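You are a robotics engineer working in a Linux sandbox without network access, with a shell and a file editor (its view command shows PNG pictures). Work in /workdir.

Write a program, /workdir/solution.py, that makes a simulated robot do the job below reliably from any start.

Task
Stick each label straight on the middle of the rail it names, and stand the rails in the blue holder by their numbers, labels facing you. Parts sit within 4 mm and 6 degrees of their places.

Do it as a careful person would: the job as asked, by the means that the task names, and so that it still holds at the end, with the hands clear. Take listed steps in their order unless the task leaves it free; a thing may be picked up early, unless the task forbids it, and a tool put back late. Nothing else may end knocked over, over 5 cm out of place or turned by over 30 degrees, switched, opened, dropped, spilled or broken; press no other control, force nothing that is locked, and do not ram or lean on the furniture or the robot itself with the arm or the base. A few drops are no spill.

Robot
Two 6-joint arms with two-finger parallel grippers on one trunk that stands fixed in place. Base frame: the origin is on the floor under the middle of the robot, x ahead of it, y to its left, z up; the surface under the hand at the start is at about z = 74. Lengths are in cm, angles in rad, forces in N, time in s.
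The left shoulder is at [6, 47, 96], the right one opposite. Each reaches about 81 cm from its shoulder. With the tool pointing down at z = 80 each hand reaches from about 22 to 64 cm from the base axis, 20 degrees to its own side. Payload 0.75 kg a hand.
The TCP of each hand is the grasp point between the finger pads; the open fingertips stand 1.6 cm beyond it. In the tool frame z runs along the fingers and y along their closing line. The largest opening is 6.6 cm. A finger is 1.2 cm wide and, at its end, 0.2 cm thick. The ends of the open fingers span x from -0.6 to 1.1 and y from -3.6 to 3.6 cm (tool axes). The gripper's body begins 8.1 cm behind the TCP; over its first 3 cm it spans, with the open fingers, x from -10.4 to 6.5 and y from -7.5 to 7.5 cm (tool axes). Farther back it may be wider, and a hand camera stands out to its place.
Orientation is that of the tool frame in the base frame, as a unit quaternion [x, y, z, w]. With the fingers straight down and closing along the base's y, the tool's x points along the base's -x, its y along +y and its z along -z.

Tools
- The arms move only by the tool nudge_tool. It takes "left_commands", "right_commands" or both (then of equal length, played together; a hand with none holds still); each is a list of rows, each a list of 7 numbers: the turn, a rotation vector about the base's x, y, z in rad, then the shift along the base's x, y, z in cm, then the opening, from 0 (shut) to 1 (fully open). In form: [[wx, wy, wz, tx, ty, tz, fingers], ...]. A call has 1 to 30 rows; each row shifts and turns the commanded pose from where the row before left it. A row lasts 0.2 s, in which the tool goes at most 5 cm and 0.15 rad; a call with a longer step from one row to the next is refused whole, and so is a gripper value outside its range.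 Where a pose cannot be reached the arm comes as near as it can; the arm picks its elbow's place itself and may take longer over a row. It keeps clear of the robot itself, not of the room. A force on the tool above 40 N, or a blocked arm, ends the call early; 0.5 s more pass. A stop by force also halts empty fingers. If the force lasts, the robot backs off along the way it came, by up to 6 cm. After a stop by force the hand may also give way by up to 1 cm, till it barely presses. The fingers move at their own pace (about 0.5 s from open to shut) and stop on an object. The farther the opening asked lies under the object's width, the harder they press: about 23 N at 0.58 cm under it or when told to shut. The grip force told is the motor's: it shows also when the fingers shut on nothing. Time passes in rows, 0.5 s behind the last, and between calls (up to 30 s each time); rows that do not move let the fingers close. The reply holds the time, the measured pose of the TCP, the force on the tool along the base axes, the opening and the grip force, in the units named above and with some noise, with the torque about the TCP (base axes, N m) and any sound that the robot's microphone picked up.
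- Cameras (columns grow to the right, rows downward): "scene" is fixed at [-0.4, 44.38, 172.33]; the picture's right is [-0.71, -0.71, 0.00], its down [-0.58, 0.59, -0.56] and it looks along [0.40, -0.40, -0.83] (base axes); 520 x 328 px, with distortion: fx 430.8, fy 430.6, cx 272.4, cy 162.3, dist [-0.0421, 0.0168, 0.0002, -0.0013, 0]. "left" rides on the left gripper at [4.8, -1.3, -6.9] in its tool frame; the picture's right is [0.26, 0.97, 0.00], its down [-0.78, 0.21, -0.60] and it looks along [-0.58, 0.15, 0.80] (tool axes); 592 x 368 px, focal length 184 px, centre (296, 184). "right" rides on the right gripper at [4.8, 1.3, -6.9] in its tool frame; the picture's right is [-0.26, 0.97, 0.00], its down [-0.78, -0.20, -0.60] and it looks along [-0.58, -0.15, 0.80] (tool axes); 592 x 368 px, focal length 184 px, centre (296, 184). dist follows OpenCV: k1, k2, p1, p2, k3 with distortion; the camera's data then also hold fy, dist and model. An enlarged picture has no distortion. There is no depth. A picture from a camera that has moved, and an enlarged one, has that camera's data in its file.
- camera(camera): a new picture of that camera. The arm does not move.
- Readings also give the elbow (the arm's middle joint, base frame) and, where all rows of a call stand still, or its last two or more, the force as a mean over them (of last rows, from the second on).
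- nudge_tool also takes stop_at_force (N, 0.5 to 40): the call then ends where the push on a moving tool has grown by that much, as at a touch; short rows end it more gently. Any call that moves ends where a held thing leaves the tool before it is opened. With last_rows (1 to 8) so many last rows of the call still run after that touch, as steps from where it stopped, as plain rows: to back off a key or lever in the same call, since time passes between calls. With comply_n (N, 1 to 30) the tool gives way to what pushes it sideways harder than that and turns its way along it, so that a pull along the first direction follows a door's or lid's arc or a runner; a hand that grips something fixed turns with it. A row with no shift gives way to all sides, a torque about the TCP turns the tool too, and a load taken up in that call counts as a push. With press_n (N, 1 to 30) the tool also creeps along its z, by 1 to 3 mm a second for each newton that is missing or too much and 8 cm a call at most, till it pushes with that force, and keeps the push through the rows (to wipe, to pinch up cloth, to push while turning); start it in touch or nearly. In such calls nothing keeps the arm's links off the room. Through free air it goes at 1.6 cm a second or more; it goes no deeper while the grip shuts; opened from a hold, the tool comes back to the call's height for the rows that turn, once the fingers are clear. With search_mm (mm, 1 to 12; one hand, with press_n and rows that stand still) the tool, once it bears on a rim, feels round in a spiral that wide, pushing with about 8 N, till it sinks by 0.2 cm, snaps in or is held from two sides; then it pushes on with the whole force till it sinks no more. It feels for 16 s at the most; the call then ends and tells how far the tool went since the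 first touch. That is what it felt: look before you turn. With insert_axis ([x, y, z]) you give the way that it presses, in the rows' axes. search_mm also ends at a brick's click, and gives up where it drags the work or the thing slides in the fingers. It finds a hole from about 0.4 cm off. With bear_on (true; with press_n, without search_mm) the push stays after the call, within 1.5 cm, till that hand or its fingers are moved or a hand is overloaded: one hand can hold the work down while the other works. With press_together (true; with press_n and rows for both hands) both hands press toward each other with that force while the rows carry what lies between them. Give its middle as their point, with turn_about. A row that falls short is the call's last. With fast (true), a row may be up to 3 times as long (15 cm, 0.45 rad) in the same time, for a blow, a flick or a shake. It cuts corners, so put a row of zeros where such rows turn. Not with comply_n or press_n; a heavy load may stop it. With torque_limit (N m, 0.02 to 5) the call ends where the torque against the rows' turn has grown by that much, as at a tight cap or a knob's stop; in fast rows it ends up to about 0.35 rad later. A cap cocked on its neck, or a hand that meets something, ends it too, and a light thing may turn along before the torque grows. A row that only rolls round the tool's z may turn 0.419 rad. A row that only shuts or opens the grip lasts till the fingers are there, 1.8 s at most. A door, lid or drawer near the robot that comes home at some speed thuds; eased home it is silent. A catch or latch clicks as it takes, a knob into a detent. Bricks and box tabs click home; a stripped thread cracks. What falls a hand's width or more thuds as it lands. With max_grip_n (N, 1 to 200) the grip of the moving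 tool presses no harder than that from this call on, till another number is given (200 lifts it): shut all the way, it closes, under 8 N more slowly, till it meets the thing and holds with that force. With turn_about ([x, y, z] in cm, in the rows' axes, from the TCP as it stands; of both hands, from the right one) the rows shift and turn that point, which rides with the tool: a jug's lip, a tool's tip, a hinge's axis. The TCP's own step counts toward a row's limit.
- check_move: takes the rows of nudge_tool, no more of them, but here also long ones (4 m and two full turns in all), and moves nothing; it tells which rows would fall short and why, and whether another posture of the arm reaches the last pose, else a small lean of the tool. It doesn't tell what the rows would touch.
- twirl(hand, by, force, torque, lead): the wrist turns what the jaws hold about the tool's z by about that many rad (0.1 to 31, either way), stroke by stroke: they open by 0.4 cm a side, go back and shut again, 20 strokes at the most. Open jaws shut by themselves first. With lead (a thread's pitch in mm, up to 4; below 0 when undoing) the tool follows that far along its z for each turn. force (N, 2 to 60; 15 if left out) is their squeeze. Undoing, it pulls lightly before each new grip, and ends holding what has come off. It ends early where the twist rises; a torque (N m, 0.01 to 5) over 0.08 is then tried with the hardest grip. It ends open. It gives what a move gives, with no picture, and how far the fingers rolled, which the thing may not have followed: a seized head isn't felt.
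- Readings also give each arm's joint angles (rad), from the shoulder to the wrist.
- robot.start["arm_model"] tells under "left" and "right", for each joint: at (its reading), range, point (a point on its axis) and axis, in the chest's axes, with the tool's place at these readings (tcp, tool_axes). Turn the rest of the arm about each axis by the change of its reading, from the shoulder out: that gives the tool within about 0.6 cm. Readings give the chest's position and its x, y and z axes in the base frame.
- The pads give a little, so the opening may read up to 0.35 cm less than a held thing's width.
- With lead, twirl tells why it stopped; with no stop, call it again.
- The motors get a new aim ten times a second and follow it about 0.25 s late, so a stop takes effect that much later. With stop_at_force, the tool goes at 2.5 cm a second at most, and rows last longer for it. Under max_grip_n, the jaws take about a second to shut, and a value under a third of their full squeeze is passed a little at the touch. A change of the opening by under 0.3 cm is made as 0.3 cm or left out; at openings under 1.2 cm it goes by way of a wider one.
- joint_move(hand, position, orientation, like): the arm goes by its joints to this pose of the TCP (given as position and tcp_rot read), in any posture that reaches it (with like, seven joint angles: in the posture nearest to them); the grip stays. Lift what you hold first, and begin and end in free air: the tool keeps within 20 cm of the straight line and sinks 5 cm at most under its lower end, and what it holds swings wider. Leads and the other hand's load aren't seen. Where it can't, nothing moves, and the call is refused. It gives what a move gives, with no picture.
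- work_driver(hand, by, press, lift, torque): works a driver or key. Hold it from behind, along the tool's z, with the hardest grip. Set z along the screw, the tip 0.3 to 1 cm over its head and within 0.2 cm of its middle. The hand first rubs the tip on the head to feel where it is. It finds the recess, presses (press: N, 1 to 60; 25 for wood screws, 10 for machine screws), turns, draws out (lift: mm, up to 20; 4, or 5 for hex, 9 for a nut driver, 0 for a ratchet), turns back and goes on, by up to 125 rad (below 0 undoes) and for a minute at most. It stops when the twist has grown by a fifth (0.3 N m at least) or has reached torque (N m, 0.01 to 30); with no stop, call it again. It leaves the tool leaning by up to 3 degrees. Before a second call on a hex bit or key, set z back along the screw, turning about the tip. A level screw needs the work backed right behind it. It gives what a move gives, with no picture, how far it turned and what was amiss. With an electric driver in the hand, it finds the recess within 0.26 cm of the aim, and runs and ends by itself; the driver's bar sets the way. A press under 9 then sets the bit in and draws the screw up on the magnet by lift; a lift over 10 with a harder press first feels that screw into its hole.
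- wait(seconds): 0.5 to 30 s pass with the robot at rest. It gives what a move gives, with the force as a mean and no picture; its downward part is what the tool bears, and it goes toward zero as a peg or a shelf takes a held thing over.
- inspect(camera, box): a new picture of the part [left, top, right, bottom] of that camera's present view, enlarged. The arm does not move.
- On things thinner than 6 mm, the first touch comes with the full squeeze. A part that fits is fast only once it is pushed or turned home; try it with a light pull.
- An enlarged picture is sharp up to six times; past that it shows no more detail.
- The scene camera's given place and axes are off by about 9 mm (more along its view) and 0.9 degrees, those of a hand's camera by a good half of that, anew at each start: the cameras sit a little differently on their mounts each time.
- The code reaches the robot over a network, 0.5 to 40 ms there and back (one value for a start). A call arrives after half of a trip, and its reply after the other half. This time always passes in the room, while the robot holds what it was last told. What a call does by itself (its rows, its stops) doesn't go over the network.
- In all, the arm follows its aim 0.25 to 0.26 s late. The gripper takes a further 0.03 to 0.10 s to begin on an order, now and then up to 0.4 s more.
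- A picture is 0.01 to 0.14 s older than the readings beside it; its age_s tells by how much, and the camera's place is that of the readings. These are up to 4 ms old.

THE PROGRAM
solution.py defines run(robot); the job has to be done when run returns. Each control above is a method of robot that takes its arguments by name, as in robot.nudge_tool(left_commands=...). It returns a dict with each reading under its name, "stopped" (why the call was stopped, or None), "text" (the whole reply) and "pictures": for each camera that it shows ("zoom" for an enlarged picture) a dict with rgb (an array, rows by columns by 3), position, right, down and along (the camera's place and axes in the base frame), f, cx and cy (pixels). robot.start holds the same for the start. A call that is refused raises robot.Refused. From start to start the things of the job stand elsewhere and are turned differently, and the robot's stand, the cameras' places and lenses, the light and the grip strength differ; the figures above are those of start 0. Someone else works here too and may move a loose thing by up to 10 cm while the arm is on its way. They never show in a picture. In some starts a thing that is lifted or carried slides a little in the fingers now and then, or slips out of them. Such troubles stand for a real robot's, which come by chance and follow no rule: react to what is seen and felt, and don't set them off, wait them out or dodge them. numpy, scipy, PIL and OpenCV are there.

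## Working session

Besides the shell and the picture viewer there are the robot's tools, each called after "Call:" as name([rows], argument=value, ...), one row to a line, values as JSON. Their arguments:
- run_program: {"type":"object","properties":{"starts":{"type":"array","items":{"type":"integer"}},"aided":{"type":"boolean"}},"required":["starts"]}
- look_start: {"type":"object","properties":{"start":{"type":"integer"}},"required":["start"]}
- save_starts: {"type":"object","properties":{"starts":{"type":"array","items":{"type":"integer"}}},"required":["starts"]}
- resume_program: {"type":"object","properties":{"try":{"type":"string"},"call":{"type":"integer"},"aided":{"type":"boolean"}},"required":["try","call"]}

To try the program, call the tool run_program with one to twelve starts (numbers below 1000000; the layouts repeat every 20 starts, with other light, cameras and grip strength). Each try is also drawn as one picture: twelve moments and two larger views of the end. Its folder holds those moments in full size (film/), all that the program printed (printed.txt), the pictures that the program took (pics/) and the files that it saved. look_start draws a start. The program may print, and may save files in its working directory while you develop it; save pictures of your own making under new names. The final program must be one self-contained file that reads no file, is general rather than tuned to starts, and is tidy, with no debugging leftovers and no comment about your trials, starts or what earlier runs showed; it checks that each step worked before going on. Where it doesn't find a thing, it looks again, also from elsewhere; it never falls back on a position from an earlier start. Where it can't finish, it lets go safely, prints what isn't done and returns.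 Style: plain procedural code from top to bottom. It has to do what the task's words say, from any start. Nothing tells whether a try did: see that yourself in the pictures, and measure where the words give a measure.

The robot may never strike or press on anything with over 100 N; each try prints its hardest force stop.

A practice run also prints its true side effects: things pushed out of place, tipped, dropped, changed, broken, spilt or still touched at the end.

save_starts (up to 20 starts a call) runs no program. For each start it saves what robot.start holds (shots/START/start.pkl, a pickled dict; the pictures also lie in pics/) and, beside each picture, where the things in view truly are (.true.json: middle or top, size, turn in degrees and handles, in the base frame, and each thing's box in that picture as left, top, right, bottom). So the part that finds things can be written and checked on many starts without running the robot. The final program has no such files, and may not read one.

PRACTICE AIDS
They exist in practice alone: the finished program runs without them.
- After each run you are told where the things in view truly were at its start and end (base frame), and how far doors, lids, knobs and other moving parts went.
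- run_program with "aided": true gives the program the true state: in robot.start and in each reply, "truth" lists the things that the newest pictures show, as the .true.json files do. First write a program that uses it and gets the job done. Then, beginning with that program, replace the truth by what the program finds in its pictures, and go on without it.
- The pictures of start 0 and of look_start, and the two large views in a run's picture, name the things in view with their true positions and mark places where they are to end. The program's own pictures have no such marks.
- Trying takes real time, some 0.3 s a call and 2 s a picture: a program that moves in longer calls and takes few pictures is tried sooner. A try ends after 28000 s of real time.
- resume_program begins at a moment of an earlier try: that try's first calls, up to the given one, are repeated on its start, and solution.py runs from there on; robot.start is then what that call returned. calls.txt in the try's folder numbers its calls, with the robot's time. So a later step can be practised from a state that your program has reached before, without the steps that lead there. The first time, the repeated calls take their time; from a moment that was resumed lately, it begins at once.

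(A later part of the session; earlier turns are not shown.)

```bash
cd /workdir && sed -n 128,175p src/h_labels.py; sed -n 268,360p src/h_labels.py; cat src/dev.py exp_job.py mk.sh; sed -n 222,250p runs/204_start452/calls.txt | cut -c1-100
```

```text
    left = left_on_liner(view, name)
    if left is not None:
        untouched = left[1, 3] - slot[1, 3] < 0.25
        S["on liner"][name], S["missed"][name] = left, untouched * (S["missed"].get(name, 0) + 1)
        raise Trouble(f"the {name} label stayed on the dispenser")
    del S["on liner"][name]
    S["label in hand"], S["way off liner"] = name, [at_label(T, *row) for row in peeling]


def give_back_label():
    """Leave the held label where it came from."""
    take_turn("right")
    travel("right", S["way off liner"][-1])
    slide("right", *S["way off liner"][::-1], within=None)
    set_grip("right", 3)
    S["label in hand"] = None
    slide("right", UP @ tool_pose("right"), within=None)


def sight_label(name, tilts=(0,)):
    """Measure a rail and the label on it; returns the label's frame on the rail's face and how
    steeply it rises behind its upper end, or None twice."""
    view = look("right")
    bare = dict(view, hidden=view["hidden"].copy())
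    cover(bare, bare["hidden"], apply(inv(camera_pose(view)) @ place(name) @ ON_FACE, corners((2.3, 3.5, 0))))
    sight(bare, name)
    off = match_print(view, name, place(name) @ ON_FACE, tilts)
    view["marks"] = bare.get("marks", [])  # DEV
    say("tip", apply(inv(place(name) @ ON_FACE) @ tool_pose("right"), TIP - (0, gap("right") / 2, 0)).round(2), rail_error(name))  # DEV
    return (None, None) if off is None else (label_frame(off), off[3])


def aim_by(name, seen, row):
    """The frame in which a row brings the held label from where it is seen to the rail's middle."""
    x, y, yaw = errors(inv(place(name) @ ON_FACE @ seen) @ tool_pose("right") @ inv(at_label(np.eye(4), *row)))
    return shift(x, y) @ about_z(yaw)


def present_row(T):
    """The row of a move with a label at T in which the right hand now stands."""
    G = inv(T) @ tool_pose("right")
    opening = S["grip"]["right"] * FULL_GAP
    return opening, np.degrees(np.arctan2(-G[2, 2], G[1, 2])), *apply(G, TIP - (0, opening / 2, 0))[1:]


def lead_on(name, aim, *rows):
    T = place(name) @ ON_FACE @ aim
    lead_label(T, in_steps([present_row(T), *rows]))

def stick_label(name):
    """Lay the held label on the middle of its rail and let go of it."""
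    planned = place(name)
    take_turn("right")
    set_grip("right", 0)
    travel("right", at_label(planned @ ON_FACE, *OVER_RAIL[0]))
    check_place("right", name, planned)
    lead_label(place(name) @ ON_FACE, OVER_RAIL[1:2], 0.15)
    check_place("right", name, place(name))
    lead_label(place(name) @ ON_FACE, OVER_RAIL[2:])
    for allowed in (0.55, 0.6, 0.65, 0.7, 0.8, 0.9, np.inf):
        aim = lay_label(name, min(allowed, 1))
        caught = caught_on_tip(name, aim)
        say("aim", errors(aim).round(2), caught)  # DEV
        if sits_true(name, allowed):
            lead_on(name, aim, laid(aim))
            if sits_true(name, allowed + 0.05):
                break
        say("peel")  # DEV
        lead_on(name, aim, PEELING_UP)
    S["label in hand"], S["on rail"][name] = None, ON_FACE
    if not caught and pin_label(name):
        release_pinned(name, aim)
    else:
        say("SETBACK alone")  # DEV
        release_alone(name, aim)
    set_place(name, place(name) @ shift(y=0.5), (1, 1, 0.05))


def press_label(name):
    """Dab the label down all over, and measure where it sits."""
    take_turn("right")
    travel("right", at_label(place(name) @ ON_FACE, FULL_GAP, 90, -FULL_GAP / 2, 5), 1.0)
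    set_grip("right", FULL_GAP)
    if not sight(look("right"), name):
        S["lost"].add(name)
        raise Trouble(f"the {name} rail is not where it was")
    seen, _ = sight_label(name)  # DEV
    say("RELEASE", name, difference(DEV["before"][0], place(name))[:2].round(1), DEV["before"][1] is not None and DEV["before"][1].round(2), seen is not None and errors(seen).round(2), label_height(name))  # DEV
    T = place(name) @ ON_FACE
    lead_label(T, [(1.2, 90, -0.6, 2)])
    for opening, x in ((1.2, 0), (2.8, 0), (4.8, 1.1), (4.8, -1.1)):
        lead_label(T @ shift(x), [(opening, 90, -opening / 2, z) for z in (1.2, 0.7, 0.3)])
        press("right")
        say("at", apply(inv(T) @ tool_pose("right"), TIP).round(2))  # DEV
        slide("right", shift(z=1.6) @ tool_pose("right"), within=None)
        say("up", apply(inv(T) @ tool_pose("right"), TIP).round(2))  # DEV
    S["pressed"].add(name)
    for pitch, z in ((90, 4), (75, 5), (60, 4)):
        lead_label(T, [(FULL_GAP, pitch, -FULL_GAP / 2, z)])
        seen, _ = sight_label(name)
        if seen is not None:
            S["on rail"][name] = ON_FACE @ seen
            say("LABEL", name, errors(seen).round(2))  # DEV
            if (abs(errors(seen)) < TOLERANCE).all():
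                S["true"].add(name)
                break
    label_truth(name)  # DEV


# ---- development helpers
import pickle
np.set_printoptions(precision=3,suppress=True,linewidth=170)
VIEWS={}; NOTES=[]; DEV=dict(n=0,tag='',save=True)
def log_view(v):
    DEV['n']+=1; v['name']=n=f"{DEV['n']:03d}{DEV['tag']}"; v['x']=S['x'].copy(); v['index']=dict(S['index']); VIEWS[n]=v
    if DEV['n']>30:
        for k in list(VIEWS)[:-3]: VIEWS[k].pop('light',0); VIEWS[k].pop('kinds',0)
def note(v,model,fit,names,ok):
    what=[n for n in names if n not in HANDS and 'camera' not in n and n!='table'] or ['fingers']
    NOTES.append(f"{v.get('name')} {'+'.join(what)} {'ok' if ok else 'NO'} {fit['count']} {fit['share']:.2f}")
    v.setdefault('marks',[]).append((pixels(v,apply(fit['pose'],model[:,:3])),fit['good'],fit['seen'],ok))
def drawn(v):
    im=v['rgb'][...,::-1].copy()
    for uv,good,seen,ok in v.get('marks',[]):
        for j,u in enumerate(uv):
            col=((0,255,0) if ok else (0,255,255)) if good[j] else (0,0,255) if seen[j] else (255,0,0)
            if np.abs(u).max()<3000: cv2.circle(im,tuple(int(x) for x in u*16),10,col,-1,cv2.LINE_AA,4)
    return im
def proj(pic,P):
    d=np.atleast_2d(P)-pic['position']; z=d@pic['along']
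    return np.stack([pic['f']*(d@pic['right'])/z+pic['cx'],pic['f']*(d@pic['down'])/z+pic['cy']],-1)
def zoom_scene(n,P,half=28):
    u,v=proj(DEV.get('scene') or S['robot'].start['pictures']['scene'],P)[0]; r=S['robot'].inspect(camera='scene',box=[int(b) for b in [max(0,u-half*1.58),max(0,v-half),min(520,u+half*1.58),min(328,v+half)]])
    cv2.imwrite(n+'.png',r['pictures']['zoom']['rgb'][...,::-1]); return r
def truth(name,r=None):
    for t in (r or S['robot'].wait(seconds=.5)).get('truth',[]):
        if t['name']==name: return t
def dump():
    pickle.dump({k:v for k,v in S.items() if k not in('robot','views')},open('state.pkl','wb'))
    pickle.dump({n:{k:a for k,a in v.items() if k not in('light','kinds','marks')} for n,v in VIEWS.items()},open('views.pkl','wb'))
    for n,v in VIEWS.items(): cv2.imwrite(n+'.jpg',drawn(v),[cv2.IMWRITE_JPEG_QUALITY,92])
    open('notes.txt','w').write('\n'.join(NOTES)+'\n')
def say(*a): print(f"[{S['reading']['time']:.0f}s #{DEV['n']}]",*a,file=open('log.txt','a'))
def show(n,h='right'):
    r=S['reading']; say(n,tool_pose(h)[:3,3].round(2),r[h+'_ft_force'],'gap',r[h+'_finger_gap'],r[h+'_grip_force'],r['stopped'] or '',{k:v for k,v in r.items() if 'sound' in k or 'short' in k or 'heard' in k} or '')
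def tell(name):
    t=truth(name); say('  truth',name,t and (t['centre'],t['yaw'],t['tilt'],t['foot_top_z']))
def both(n,h='right'):
    if not DEV.get('zoom'): return
    r=S['robot'].inspect(camera=h,box=[196,90,376,202]); k=DEV['z']=DEV.get('z',0)+1
    cv2.imwrite(f'z{k:02d}.png',r['pictures']['zoom']['rgb'][...,::-1]); zoom_scene(f'z{k:02d}s',apply(tool_pose(h),TIP),20); say('zoom',k,n)
def label_truth(name):
    r=S['robot'].wait(seconds=.5); t=truth(name+' rail label',r); b=truth(name+' rail',r)
    if t and b:
        B=shift(*b['centre'])@about_z(rad(b['yaw'])); say('   TRUE label on rail',apply(inv(B),t['centre']).round(2),t['yaw']-b['yaw'],t['tilt'],t['foot_top_z'],'rail',b['centre'],b['yaw'])
def restore(robot,path):
    S.clear(); S.update(pickle.load(open(f'/workdir/runs/{path}/state.pkl','rb'))); S['robot']=robot; S['reading']=robot.wait(seconds=.5)
    DEV['scene']=robot.camera(camera='scene')['pictures']['scene']
def rail_error(name):
    r=S['robot'].wait(seconds=.5); b=truth(name+' rail',r); t=truth(name+' rail label',r)
    if not (b and t): return ''
    B=inv(place(name)); return 'rail true-est',apply(B,b['centre'])[:2].round(2).tolist(),b['centre'][:2],'label',(apply(B,t['centre'])-apply(B,b['centre'])).round(2).tolist()
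def mishap(name):
    say('  reading',S['reading']['stopped'],[S['reading'][h+'_finger_gap'] for h in HANDS])
    DEV['m']=DEV.get('m',0)+1; r=S['robot'].inspect(camera='scene',box=[100,60,480,300]); cv2.imwrite(f"m{DEV['m']}.png",r['pictures']['zoom']['rgb'][...,::-1]); say('  truth',truth(name+' rail',r) and [truth(name+' rail',r)[k] for k in('centre','yaw','tilt')])
def depth_truth(name):
    t=truth(name+' rail label')
    if t: say('depth',(3-(apply(inv(tool_pose('right')),t['centre'])-TIP)[2]).round(2),(apply(inv(tool_pose('right')),t['centre'])-TIP)[:2].round(2))
def restore_at(robot,path,k,table,labelled):
    restore(robot,path); v=pickle.load(open(f'/workdir/runs/{path}/views.pkl','rb'))[f'{k:03d}']; S['x'][:len(v['x'])]=v['x']
    for n in table: S['where'][n]='table'
    S['on rail']={n:ON_FACE for n in labelled}; S['lost']=set(); S['working']='right'
    for h in HANDS: S['grip'][h]=gap(h)/FULL_GAP; S['lead'][h]=np.zeros(6)
def end_truth(name,T):
    t=[a for a in S['reading'].get('truth',[]) if a['name']==name+' rail label']; tip=apply(inv(T)@tool_pose('right'),TIP-(0,gap('right')/2,0))
    say('rise',tip[1:].round(2))
    if t: t=t[0]; say('lifted',t['tilt'],(t['foot_top_z'][1]-81.55-tip[2]).round(2),apply(inv(T),t['centre'])[1].round(1))
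def trace():
    if 'trace' not in DEV: return
    tr=DEV['trace']; name,T=tr[:2]; t=[a for a in S['reading'].get('truth',[]) if a['name']==name+' rail label']
    tip=apply(inv(T)@tool_pose('right'),TIP-(0,gap('right')/2,0))
    if len(tr)==2: tr.append(t and apply(inv(T),t[0]['centre'])[1])
    tr.append(f"{100*(tip[1]+3):.0f},{100*tip[2]:.0f}"+(f"|{10*(apply(inv(T),t[0]['centre'])[1]-tr[2]):.0f},{10*(t[0]['foot_top_z'][1]-81.6):.0f},{t[0]['tilt']:.0f}" if t else ''))
def stop_note(hand):
    import traceback
    say('STOP',S['reading']['stopped'][11:85].replace('the force on the tool passed its limit at ',''),tool_pose(hand)[:3,3].round(1),gap(hand),'<'.join(f.name for f in traceback.extract_stack()[-3:-9:-1]))
def label_height(name):
    t=truth(name+' rail label'); return round(t['foot_top_z'][1]-75.8,1) if t else -1
def rtrace(tag=''):
    if 'rt' not in DEV: return
    tr=DEV['rt']; name,T=tr[:2]; get=lambda n:next((a for a in S['reading'].get('truth',[]) if a['name']==n),None)
    t,b=get(name+' rail label'),get(name+' rail')
    if not(t and b): return
    tip=apply(inv(T)@tool_pose('right'),TIP-(0,gap('right')/2,0)); fr=apply(inv(T)@tool_pose('right'),TIP+(0,gap('right')/2,0))
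    L,B=apply(inv(T),t['centre']),apply(inv(T),b['centre'])
    if len(tr)==2: tr.append(B[1])
    r=B[1]-tr[2]
    tr.append(f"{tag}{10*(tip[1]-r):.0f},{10*tip[2]:.0f}"+(f"^{10*(fr[1]-r):.0f},{10*fr[2]:.0f}" if fr[2]<.6 else '')+f"|r{10*r:.0f} {10*(L-B)[1]:.0f},h{10*(t['foot_top_z'][1]-75.8):.0f},t{t['tilt']:.0f};")
job=run
def run(robot):
    try: job(robot)
    except Exception:
        import traceback; t=traceback.format_exc(); open('crash.txt','w').write(t); say('SETBACK CRASH',t.strip().split('\n')[-1]); dump(); raise SystemError('crash') from None
    dump()
cd /workdir; cat src/[a-z]_*.py src/dev.py exp.py > solution.py; python3 -m py_compile solution.py
222 315.5 s nudge_tool
223 315.5 s camera
224 321.2 s nudge_tool
225 326.9 s nudge_tool
226 327.0 s camera
227 331.7 s nudge_tool
228 331.7 s camera
229 340.1 s nudge_tool
230 344.9 s nudge_tool
231 344.9 s camera
232 350.8 s nudge_tool
233 350.8 s camera
234 355.0 s nudge_tool
235 360.9 s nudge_tool
236 360.9 s camera
237 361.7 s nudge_tool
238 362.6 s nudge_tool
239 363.4 s nudge_tool
240 364.1 s nudge_tool
241 364.1 s camera
242 364.9 s nudge_tool
243 365.6 s nudge_tool
244 366.4 s nudge_tool
245 367.1 s nudge_tool
246 367.8 s nudge_tool
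247 368.6 s nudge_tool
248 369.3 s nudge_tool
249 370.7 s nudge_tool
250 371.9 s nudge_tool
```

```bash
cd /workdir && cat src/e_survey.py; sed -n 1,110p src/c_things.py
```

```text
# ---------------------------------------------------------------- looking round

# TCP (y toward the arm's own side), heading toward the middle, pitch and roll in degrees
LOOKOUTS = [((32, 15, 106), 20, 92, 0), ((36, 10, 104), 0, 92, -90), ((38, 33, 104), 0, 88, -90),
            ((40, 25, 104), 15, 75, 0), ((32, 47, 106), 0, 92, 0)]
MORE_LOOKOUTS = [((40, 55, 104), 0, 80, -90), ((34, 8, 100), 60, 85, 0), ((34, 25, 100), 0, 108, 0),
                 ((42, 40, 105), 10, 68, 0), ((42, 10, 104), 25, 72, 0), ((34, 30, 100), 30, 95, 90)]
FINGER_BOX = (148, 92, 444, 276)
THINGS = ("holder", "dispenser", *RAIL_LENGTH)
PRINT = np.array([(x, y, 0) for y in np.arange(1.0, 2.9, 0.1) for x in np.arange(-1.85, 1.9, 0.1)])
NUMERALS = {1: [[(0.15, 0.72), (0.52, 0.92), (0.52, 0.08)], [(0.12, 0.08), (0.92, 0.08)]],
            2: [[(0.14, 0.72), (0.27, 0.9), (0.7, 0.9), (0.84, 0.7), (0.66, 0.48), (0.14, 0.08), (0.9, 0.08)]],
            3: [[(0.14, 0.75), (0.3, 0.92), (0.7, 0.92), (0.83, 0.72), (0.6, 0.53), (0.38, 0.53), (0.7, 0.5),
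                 (0.86, 0.28), (0.7, 0.08), (0.28, 0.08), (0.1, 0.25)]],
            4: [[(0.7, 0.02), (0.7, 0.93), (0.1, 0.29), (0.98, 0.29)]]}


def lookout(hand, where, heading, pitch, roll):
    side = 1 if hand == "left" else -1
    return shift(where[0], side * where[1], where[2]) @ pointing(-side * rad(heading), rad(pitch), -side * rad(roll))


def park(hand):
    travel(hand, lookout(hand, *LOOKOUTS[-1]), 1.5)


def take_turn(hand):
    """The arms work one at a time: the other one waits over its own side."""
    if S["working"] not in (hand, None):
        park(S["working"])
    S["working"] = hand


def survey():
    """Find everything, and learn on the way how the arms and cameras really sit."""
    for hand in HANDS:
        park(hand)
    views = []
    for hand in ("right", "left"):
        take_turn(hand)
        close_ups = []
        for k, stand in enumerate(LOOKOUTS):
            travel(hand, lookout(hand, *stand), 1.5)
            set_grip(hand, (FULL_GAP, 3.5)[k % 2])
            close_ups.append(look(hand, FINGER_BOX))
            set_grip(hand, FULL_GAP)
            views.append(look(hand))
        measure_fingers(hand, close_ups)
    for view in views:
        view["hidden"] = finger_mask(view)
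        view["shows"] = [name for name in THINGS if discover(view, name)]
    for hand, stand in product(("right", "left"), MORE_LOOKOUTS):
        if len(S["where"]) < len(THINGS):
            take_turn(hand)
            travel(hand, lookout(hand, *stand), 1.5)
            views.append(look(hand))
            views[-1]["shows"] = [name for name in THINGS if discover(views[-1], name)]
    missing = [name for name in THINGS if name not in S["where"]]
    if "holder" in missing or "dispenser" in missing:
        raise Trouble("can't find the " + " or the ".join(missing))
    for view, name in product(views, list(S["where"])):       # by now, parts of things can be told apart too
        if name not in view["shows"]:
            refine(view, name)
    map_table(views)


def viewpoints(hand, point, distance):
    """Free poses from which the camera looks down at a point, the best first."""
    radial, obstacles = yaw_of(point - SHOULDER[hand]), room()
    load = LABEL_BALLS if S["label in hand"] and hand == "right" else None
    for pitch in (95, 80, 65):
        for heading, roll in ((0, 0), (0, 90), (0, -90), (45, 0), (-45, 0), (45, 90), (-45, -90)):
            T = shift(*point) @ pointing(radial + rad(heading), rad(pitch), rad(roll)) @ shift(z=-distance)
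            if passable(hand, [T], obstacles, FULL_GAP, 3, load):
                yield T


def search(name, hands):
    """Look for a thing that isn't where it was: from over its last place, then from all the lookouts."""
    last = place(name)[:3, 3] if name in S["index"] else np.array([35.0, 0, 75])
    stands = [(hand, T) for hand in hands for T in list(viewpoints(hand, last, 24))[:2]]
    stands += [(hand, lookout(hand, *stand)) for hand in hands for stand in LOOKOUTS + MORE_LOOKOUTS]
    for hand, T in stands:
        take_turn(hand)
        travel(hand, T, 1.5)
        view = look(hand)
        if discover(view, name):
            for other in [other for other, where in S["where"].items() if where == "table" and other != name]:
                find(view, other)
            return
        if name in S["on rail"] and is_standing(view, name):
            S["where"][name] = "holder"
            return
    S["merit"][name] = 0
    raise DeadEnd(f"can't find the {name}")


def doubt(name):
    """Allow for a thing having shifted a little, or for the arm erring otherwise in a new posture."""
    i = S["index"][name]
    S["P"][i, i] += np.diag(np.square((0.5, 0.5, 0.04, *np.multiply((0.2, 0.02, 0.02), leans(name)))))


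def sight(view, name):
    """Measure a thing afresh; True if the picture fixes its place well."""
    hand = view["hand"]
    doubt(name)
    if not find(view, name):
        return False
    _, H = sensitivity(lambda x: inv(camera_pose(view, x)) @ place(name, x), [hand, hand + " camera", name], S["x"])
    return np.diag(H @ S["P"] @ H.T)[:2].max() < 0.15 ** 2


def best_match(cost):
    """The one-to-one pairing of rows with columns that costs least."""
    return min(permutations(range(len(cost))), key=lambda p: sum(row[k] for row, k in zip(cost, p)))


def label_patch(view, T, area):
    """The tones in a part of the label that lies at T."""
    x, y = np.meshgrid(np.linspace(*area[:2], 24), np.linspace(*area[2:], 32))
    return tones(sample(view["light"], pixels(view, apply(inv(camera_pose(view)) @ T, np.dstack([x, y, 0 * x])))))


def shades(view, points):
    """The lightness at points given in the camera's axes, and which of them are in sight."""
    uv = pixels(view, points)
    return sample(np.log(view["light"].mean(2)), uv), sample(view["hidden"], uv, 1) == 0


def copy_print(view, T):
    """The print on the upper part of the label that lies at T."""
    spread = np.diag(np.square((0.2, 0.2, 0.02, 0.005, 0.005, 0.01)))
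    seen = fit_edges(view, LABEL_MODEL, inv(camera_pose(view)) @ T, spread, (3, 2, 2), view["hidden"])["pose"]
    return shades(view, apply(seen, [PRINT]))[0][0]


def match_print(view, name, T, tilts=(0,)):
    """Find the upper end of a label that lies near T, and may rise behind that end.  Returns its
    x, y, turn and tilt from there, or None if it isn't seen."""
    end, across, back = inv(camera_pose(view)) @ T @ shift(y=3), PRINT[:, 0], PRINT[:, 1] - 3
    guesses = np.array(list(product(np.arange(-1, 1.1, 0.2), np.arange(-1.6, 1.7, 0.2), (-0.08, 0, 0.08), tilts)))
    steps = np.array(list(product((0, -1, 1), repeat=4))) * (0.1, 0.1, 0.04, 0.08 * (len(tilts) > 1))
    for k in range(14):
        x, y, yaw, tilt = guesses.T[..., None]
        c, s, along = np.cos(yaw), np.sin(yaw), back * np.cos(tilt)
        got, seen = shades(view, apply(end, np.dstack([x + c * across - s * along, y + s * across + c * along,
                                                       -back * np.sin(tilt)])))
        share = seen.mean(1, keepdims=True) + 1e-6
        a, b = ((v - (v * seen).mean(1, keepdims=True) / share) * seen for v in (got, S["print"][name]))
        likeness = (a * b).sum(1) / np.maximum(norm(a, axis=1), 0.25 * norm(b, axis=1) + 1e-6) / (norm(b, axis=1) + 1e-6)
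        likeness *= np.minimum(share[:, 0] / 0.35, 1)
        best = guesses[likeness.argmax()]
        guesses = np.maximum(best + steps * 0.8 ** k, (-9, -9, -9, 0))
    say("match", name, best[:2].round(2), np.degrees(best[2:]).round(1), likeness.max().round(2))  # DEV
    return best if likeness.max() > 0.75 else None


def read_labels(views):
    """Which rail each label names, by its swatch, and which number it bears."""
    numerals = []
    for strokes in NUMERALS.values():
        canvas = np.zeros((32, 24), np.uint8)
        cv2.polylines(canvas, [np.int32(np.multiply(s, (24, 32))) for s in strokes], False, 255, 4)
        numerals.append(cv2.GaussianBlur(np.float32(canvas), (0, 0), 1.5).ravel())
    colour_cost, number_cost, prints = np.zeros((4, 4)), np.zeros((4, 4)), []
    with_margin = PRINT + 0.2 * (PRINT - PRINT.mean(0))
    for k in range(4):
        T = place("dispenser") @ label_slot(k)
        clear = [view for view in views if shades(view, apply(inv(camera_pose(view)) @ T, [with_margin]))[1].all()]
        if not clear:
            return False
        prints.append(np.mean([copy_print(view, T) for view in clear], axis=0))
        for view in clear:
            paper = np.median(label_patch(view, T, (-1.9, -1.7, -2.5, 2.5)), axis=(0, 1))
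            swatch = np.median(label_patch(view, T, (0.3, 1.4, 1.4, 2.4)), axis=(0, 1)) - paper
            colour_cost[k] += [norm((swatch + COLOURS["white"][0] - COLOURS[name][0]) * (1, 2, 2))
                               for name in RAIL_LENGTH]
            ink = -label_patch(view, T, (-1.62, -0.3, 1.1, 2.78))[..., 0].ravel()
            number_cost[k] -= np.corrcoef(ink, numerals)[0, 1:]
    names = [list(RAIL_LENGTH)[k] for k in best_match(colour_cost)]
    S["on liner"], S["print"] = {name: label_slot(k) for k, name in enumerate(names)}, dict(zip(names, prints))
    S["number"] = {name: k + 1 for name, k in zip(names, best_match(number_cost))}
    say(colour_cost.round(1).tolist(), number_cost.round(1).tolist(), S["number"])  # DEV
    return True


def study_labels():
    """Look closely at the labels from several sides, which also trues up the right arm."""
    take_turn("right")
    views = []
    for heading, pitch, roll, distance in ((0, 95, 0, 14), (35, 70, 0, 14), (-35, 75, 90, 14), (10, 75, 90, 9),
                                           (-35, 75, 0, 14), (0, 85, 0, 20), (0, 85, -90, 18), (0, 70, 0, 20)):
        T = place("dispenser") @ pointing(rad(90 + heading), rad(pitch), rad(roll)) @ shift(-2, 0, -distance)
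        if passable("right", [T], room(), FULL_GAP, 2):
            travel("right", T, 1.0)
            before, view = place("dispenser"), look("right")
            if not (discover(view, "dispenser") or refine(view, "dispenser")):
                search("dispenser", ["right"])
            views = views + [view] if norm(difference(before, place("dispenser"))[:2]) < 1.5 else []
            if len(views) >= 3 and read_labels(views):
                return
    if not read_labels(views):
        raise Trouble("can't read the labels")


# ---------------------------------------------------------------- the things

RAIL_LENGTH = {"grey": 15.0, "oak": 18.0, "white": 21.0, "walnut": 24.0}
RAIL_WIDTH, RAIL_THICKNESS = 5.5, 1.8
LABEL_PITCH, OVERHANG, DISPENSER_HEIGHT = 6.0, 2.4, 7.55
POCKET_PITCH, HOLDER_HEIGHT, POCKET_FLOOR = 7.17, 4.8, 0.8
SWATCH = (-0.07, 1.75, 1.07, 2.78)
LABEL_MODEL = np.vstack([outline(rectangle(-2, 2, -3, 3), 1), outline(rectangle(*SWATCH), -1)])
ON_FACE = shift(z=RAIL_THICKNESS / 2)
PLATFORM = (shift(-15, 0, 80.5), np.array([33.0, 60.0, 3.0]))       # the robot's own


def place(name, x=None):
    """Frame of a thing on the table: x to its right, y along it or away from its front."""
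    px, py, yaw, rise, pitch, roll = value(name, x)
    height = DISPENSER_HEIGHT if name == "dispenser" else 0 if name == "holder" else RAIL_THICKNESS / 2
    return shift(px, py, value("table", x)[0] + height + rise) @ about_z(yaw) @ about_x(pitch) @ about_y(roll)


def set_place(name, T, spread=(0.3, 0.3, 0.02), leaning=False):
    """Things lie flat, but for a rail that has fallen on something."""
    lean = np.array([T[2, 3] - value("table")[0] - RAIL_THICKNESS / 2, *np.arcsin(0.999 * T[2, 1::-1]) * (1, -1)])
    add_unknown(name, [T[0, 3], T[1, 3], yaw_of(T[:2, 0]), *lean * leaning],
                [*spread, *np.multiply((0.4, 0.05, 0.05), leaning)])
    S["where"][name] = "table"


def leans(name):
    return S["where"].get(name) == "table" and value(name)[3:].any()


def label_slot(k):
    return shift((k - 1.5) * LABEL_PITCH)


def pocket(number, x=None):
    return place("holder", x) @ shift((number - 2.5) * POCKET_PITCH, 0, POCKET_FLOOR)


def standing(name, x=None):
    """Frame of a rail that stands in its pocket with the label to the front."""
    return pocket(S["number"][name], x) @ shift(z=RAIL_LENGTH[name] / 2) @ about_x(np.pi / 2)


def in_hand(x=None):
    """The held rail's frame in the tool's; it may have slid and turned between the pads."""
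    pads = shift(*apply(S["grasp"], TIP - (0, 0, 0.7)))
    return inv(S["grasp"]) @ pads @ small_move(value("slip", x)) @ inv(pads)


def pose(name):
    where = S["where"][name]
    return place(name) if where == "table" else standing(name) if where == "holder" else tool_pose(where) @ in_hand()


def shape(name):
    """The boxes that make up a thing: middle and half sizes."""
    if name == "holder":
        return [(shift(z=2.4), np.array([14.75, 2.0, 2.4])), (shift(z=0.4), np.array([17.2, 3.3, 0.4]))]
    if name == "dispenser":
        return [(shift(0, 4.15, -3.8), np.array([12.5, 4.75, 3.75]))]
    return [(np.eye(4), np.array([RAIL_WIDTH, RAIL_LENGTH[name], RAIL_THICKNESS]) / 2)]


def boxes(but=()):
    return [PLATFORM] + [(pose(name) @ B, half) for name in S["where"] if name not in but for B, half in shape(name)]


def corners(half):
    return np.array([(a, b, c) for a in (1, -1) for b in (1, -1) for c in (1, -1)]) * half


def blocked(eye, points, obstacles, grow):
    """Which points are hidden from the eye by one of the boxes."""
    hit = np.zeros(points.shape[:-1], bool)
    for B, half in obstacles:
        start = apply(inv(B), eye)
        way = apply(inv(B), points) - start + 1e-9
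        near, far = (-np.sign(way) * (half + grow) - start) / way, (np.sign(way) * (half + grow) - start) / way
        hit |= np.maximum(near.max(-1), 0) < np.minimum(far.min(-1), 1)
    return hit


def model_of(name):
    """All the edges of a thing."""
    if name == "dispenser":
        parts = [outline(rectangle(-11.95, 11.95, -0.6, 8.38), 1, 0.4, (1, 2, 3))]
        parts += [moved(LABEL_MODEL, T) for T in S["on liner"].values()]
    elif name == "holder":
        parts = [outline(rectangle(-14.73, 14.73, -2, 2, HOLDER_HEIGHT), 0, 0.5, (1, 2, 3)),
                 outline(rectangle(-17.2, 17.2, -3.3, 3.3, POCKET_FLOOR), 0, 0.8)]
        for k in range(4):
            middle = shift((k - 1.5) * POCKET_PITCH)
            parts += [moved(outline(rectangle(-3.11, 3.11, -1.21, 1.21, HOLDER_HEIGHT), -1, 0.35), middle),
                      moved(outline(rectangle(-1.53, 1.53, 1.12, 3.97, 2.0), 1), middle @ about_x(np.pi / 2))]
    else:
        ends = corners(shape(name)[0][1])
        parts = [edge(a, b, np.zeros(3), 0, int(norm(a - b) * (2.5 if a[1] != b[1] else 4)))[1:-1]
                 for a in ends for b in ends if (a != b).sum() == 1 and (a >= b).all()]
    return np.vstack(parts)


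def with_label(name):
    """A thing's edges and those of its label, which tell its ends apart; on white only the swatch shows."""
    if name not in S["on rail"]:
        return model_of(name)
    label = outline(rectangle(*SWATCH), -1, 0.12) if name == "white" else LABEL_MODEL
    return np.vstack([model_of(name), moved(label, S["on rail"][name])])
```

```bash
cd /workdir && sed -n 45,220p src/d_room.py; sed -n 1,75p src/b_see.py; sed -n 200,222p runs/204_start452/calls.txt | tr '\n' ';'
```

```text
    return inv(np.array(frames)), np.array(halves)


def room_around(balls, obstacles):
    """How near the balls come to each of the boxes, and to the unknown things."""
    frames, halves = obstacles
    points = balls[:, :3]
    out = np.abs(points @ frames[:, :3, :3].transpose(0, 2, 1) + frames[:, None, :3, 3]) - halves[:, None]
    to_boxes = norm(np.maximum(out, 0), axis=2) + np.minimum(out.max(2), 0)
    to_clutter = np.maximum(on_map("to clutter", points), points[:, 2] - CLUTTER_TOP)
    return (np.vstack([to_boxes, to_clutter]) - balls[:, 3]).min(1)


def clearance(hand, q, obstacles, opening, load=None):
    """How near the arm, and the balls that it carries, come to each obstacle, to the arm itself and to the
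    table, which the fingers' ends may touch."""
    q = q + joint_errors(hand, q)
    T, shoulder = forward(hand, q), SHOULDER[hand]
    finger = FINGER_BALLS + (0, opening / 2, 0, 0)
    tool = np.vstack([finger, finger * (1, -1, 1, 1), HAND_BALLS] + ([] if load is None else [load]))
    tool[:, :3] = apply(T, tool[:, :3])
    elbow = apply(shift(*shoulder) @ about_z(q[0]) @ about_y(q[1] + ELBOW_BEND), (0, 0, UPPER_ARM))
    forearm = np.c_[np.linspace(elbow, apply(T, (0, 0, -HAND)), 6), np.full(6, 3.6)]
    trunk = np.vstack([np.c_[np.linspace(shoulder, elbow, 7)[:6], [4.5, 4, 3.5, 3, 3, 3]], (*shoulder[:2], 87, 7)])
    to_self = norm(tool[:, None, :3] - trunk[:, :3], axis=2) - tool[:, 3:] - trunk[:, 3]
    body = tool[2 * len(finger):2 * len(finger) + len(HAND_BALLS)]
    lowest = min((body[:, 2] - body[:, 3]).min(), (tool[:, 2] - tool[:, 3]).min() + 1)
    return np.r_[room_around(np.vstack([tool, forearm]), obstacles), to_self.min(), lowest - value("table")[0]]


def reach(hand, T):
    """Joint readings for a pose at which the arm works well; None if there are none."""
    q = joints_for(hand, T)
    return q if q is not None and (q > EASY_RANGE[0]).all() and (q < EASY_RANGE[1]).all() else None


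def passable(hand, poses, obstacles, opening, least, load=None, step=2.5):
    """Whether the arm can go straight through the poses with more than the least clearance."""
    if any(reach(hand, T) is None for T in poses):
        return False
    path = line(hand, [poses[0], *poses], step)
    return bool(path) and all(q[4] > WRIST_BEND and clearance(hand, q, obstacles, opening, load).min() > least
                              for q in path)


def held_by(hand):
    return [name for name, where in S["where"].items() if where == hand]


def route(hand, goal, margin):
    """A joint path to a pose that keeps clear of everything, rising over things where needed."""
    held = held_by(hand)
    load = rail_balls(held[0], in_hand()) if held else LABEL_BALLS if S["label in hand"] and hand == "right" else None
    obstacles, opening = room(held, set(HANDS) - {hand}), max(gap(hand), S["grip"][hand] * FULL_GAP)
    start, end = joints(hand), joints_for(hand, goal)
    if end is None:
        return None
    ends = [(forward(hand, q), clearance(hand, q, obstacles, opening, load)) for q in (start, end)]

    low = np.minimum(EASY_RANGE[0], np.minimum(start, end) - 0.05)
    high = np.maximum(EASY_RANGE[1], np.maximum(start, end) + 0.05)

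    def clear(path):
        for q in path:
            T = forward(hand, q)
            needed = np.minimum(*[near - 0.3 + 0.1 * norm(T[:3, 3] - E[:3, 3]) for E, near in ends]).clip(max=margin)
            if (q < low).any() or (q > high).any() or (clearance(hand, q, obstacles, opening, load) < needed).any():
                return False
        return True

    def by_joints(*stops):
        return [q for a, b in zip(stops, stops[1:])
                for q in np.linspace(a, b, int(np.abs((b - a) * (50, 50, 40, 20, 25, 12)).max() / 2.5) + 2)[1:]]

    here = tool_pose(hand)
    rises = sorted(((a, b) for a in (0, 4, 8, 14, 20) for b in (0, 4, 8, 14, 20)), key=sum)
    for a, b in rises if held else ():
        path = line(hand, [here, shift(z=a) @ here, shift(z=b) @ goal, goal], 2.5)
        if path and clear(path):
            return path
    for a, b in rises:
        up, down = line(hand, [here, shift(z=a) @ here]), line(hand, [shift(z=b) @ goal] * 2 + [goal])
        if up and down and clear(path := up + by_joints(up[-1], down[0]) + down):
            return path
    chance = np.random.default_rng(0)
    for _ in range(300):
        stops = [q + chance.normal((0, -0.3, -0.1, 0, 0.2, 0), (0.2, 0.2, 0.2, 0.3, 0.3, 0.3)) for q in (start, end)]
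        stops = np.clip(stops, *EASY_RANGE)
        if clear(stops) and clear(path := by_joints(start, *stops, end)):
            return path
    return None


def travel(hand, goal, within=0.4, margin=2.0):
    path = route(hand, goal, margin)
    if path is None:
        raise Trouble(f"the {hand} arm finds no free way")
    if not follow(hand, path, 2.6 if held_by(hand) else 4.5):
        raise Trouble(f"the {hand} arm was stopped on its way")
    settle(hand, path[-1], within)


# ---------------------------------------------------------------- edges in pictures

FINGER_EDGES = [((0.83, 0.16, 1.6), (1.67, 1.9, -2.5), 20), ((0.85, 0.01, 1.5), (-0.124, 0, 1.47), 8),
                ((-0.124, 0, 1.47), (-1.718, 0.434, -2.995), 20)]
FINGER_HULLS = [[(0.85, 0, 1.55), (0.83, 0.16, 1.6), (-0.15, 0, 1.5), (1.67, 1.9, -2.5), (1.65, 0.4, -2.5),
                 (-3.05, 0.8, -6.7), (-3.05, 3, -6.7), (2.05, 2.8, -4.5)],
                [(1.65, 0.4, -2.5), (1.75, 2.4, -2.7), (2.65, 0.5, -3.6), (2.65, 2.4, -3.6), (2.95, 0.6, -4.4),
                 (2.95, 2.5, -4.4), (2.75, 0.7, -6), (2.75, 2.7, -6), (-1.25, 0.7, -6.7), (-1.25, 3, -6.7)]]


def camera_frame(picture):
    U, _, V = np.linalg.svd(np.stack([picture["right"], picture["down"], picture["along"]], 1))
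    return frame(U @ V, picture["position"])


def look(hand, box=None):
    """A picture of the hand's camera, or an enlarged part of its view."""
    if box is None:
        picture = S["robot"].camera(camera=hand)["pictures"][hand]
    else:
        picture = S["robot"].inspect(camera=hand, box=[int(v) for v in box])["pictures"]["zoom"]
    q = joints(hand)
    view = dict(picture, hand=hand, q=q, gap=gap(hand),
                read=camera_frame(picture) @ inv(S["mount"][hand]) @ inv(forward(hand, q)),
                light=cv2.GaussianBlur(picture["rgb"].astype(np.float32), (0, 0), 0.7) + 12)
    view["hidden"] = finger_mask(view)
    log_view(view)  # DEV
    return view


def mount(hand, x=None):
    return S["mount"][hand] @ small_move(value(hand + " camera", x))


def camera_pose(view, x=None):
    hand, q = view["hand"], view["q"]
    return view["read"] @ forward(hand, q + joint_errors(hand, q, x)) @ mount(hand, x)


def pixels(view, points):
    """Where points given in the camera's axes appear."""
    depth = np.maximum(points[..., 2:], 0.5)
    return view["f"] * points[..., :2] / depth + [view["cx"] - 0.5, view["cy"] - 0.5]


def sample(image, uv, outside=None):
    uv = uv.astype(np.float32)
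    border = cv2.BORDER_REPLICATE if outside is None else cv2.BORDER_CONSTANT
    return cv2.remap(image, uv[..., 0], uv[..., 1], cv2.INTER_LINEAR, borderMode=border, borderValue=outside or 0)


def on_finger(points, side, opening):
    return (np.array(points, float) + [0, opening / 2, 0]) * [1, side, 1]


def cover(view, mask, points, grow=0):
    """Paint the outline of points given in the camera's axes into a mask."""
    hull = cv2.convexHull(np.clip(pixels(view, points), -20000, 20000).astype(np.int32))
    cv2.fillConvexPoly(mask, hull, 1)
    if grow:
        cv2.polylines(mask, [hull], True, 1, int(2 * grow * view["f"] / 184) + 1)


def finger_mask(view):
    mask = np.zeros(view["rgb"].shape[:2], np.uint8)
    for side in (1, -1):
        for hull in FINGER_HULLS:
            cover(view, mask, apply(inv(mount(view["hand"])), on_finger(hull, side, view["gap"])), 2.5)
    return mask


def edge(a, b, inside, sign, count):
    """Points on an edge; each row: place, direction, way to the inside, +1 / -1 / 0 for a
200 284.8 s nudge_tool;201 287.3 s nudge_tool;202 287.4 s camera;203 288.1 s nudge_tool;204 288.9 s nudge_tool;205 288.9 s camera;206 289.7 s nudge_tool;207 290.4 s nudge_tool;208 291.1 s nudge_tool;209 291.9 s nudge_tool;210 292.7 s nudge_tool;211 293.4 s nudge_tool;212 294.1 s nudge_tool;213 296.0 s nudge_tool;214 299.7 s nudge_tool;215 299.7 s inspect;216 301.7 s nudge_tool;217 302.5 s nudge_tool;218 303.2 s nudge_tool;219 304.3 s nudge_tool;220 308.7 s nudge_tool;221 308.7 s camera;222 315.5 s nudge_tool;
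```

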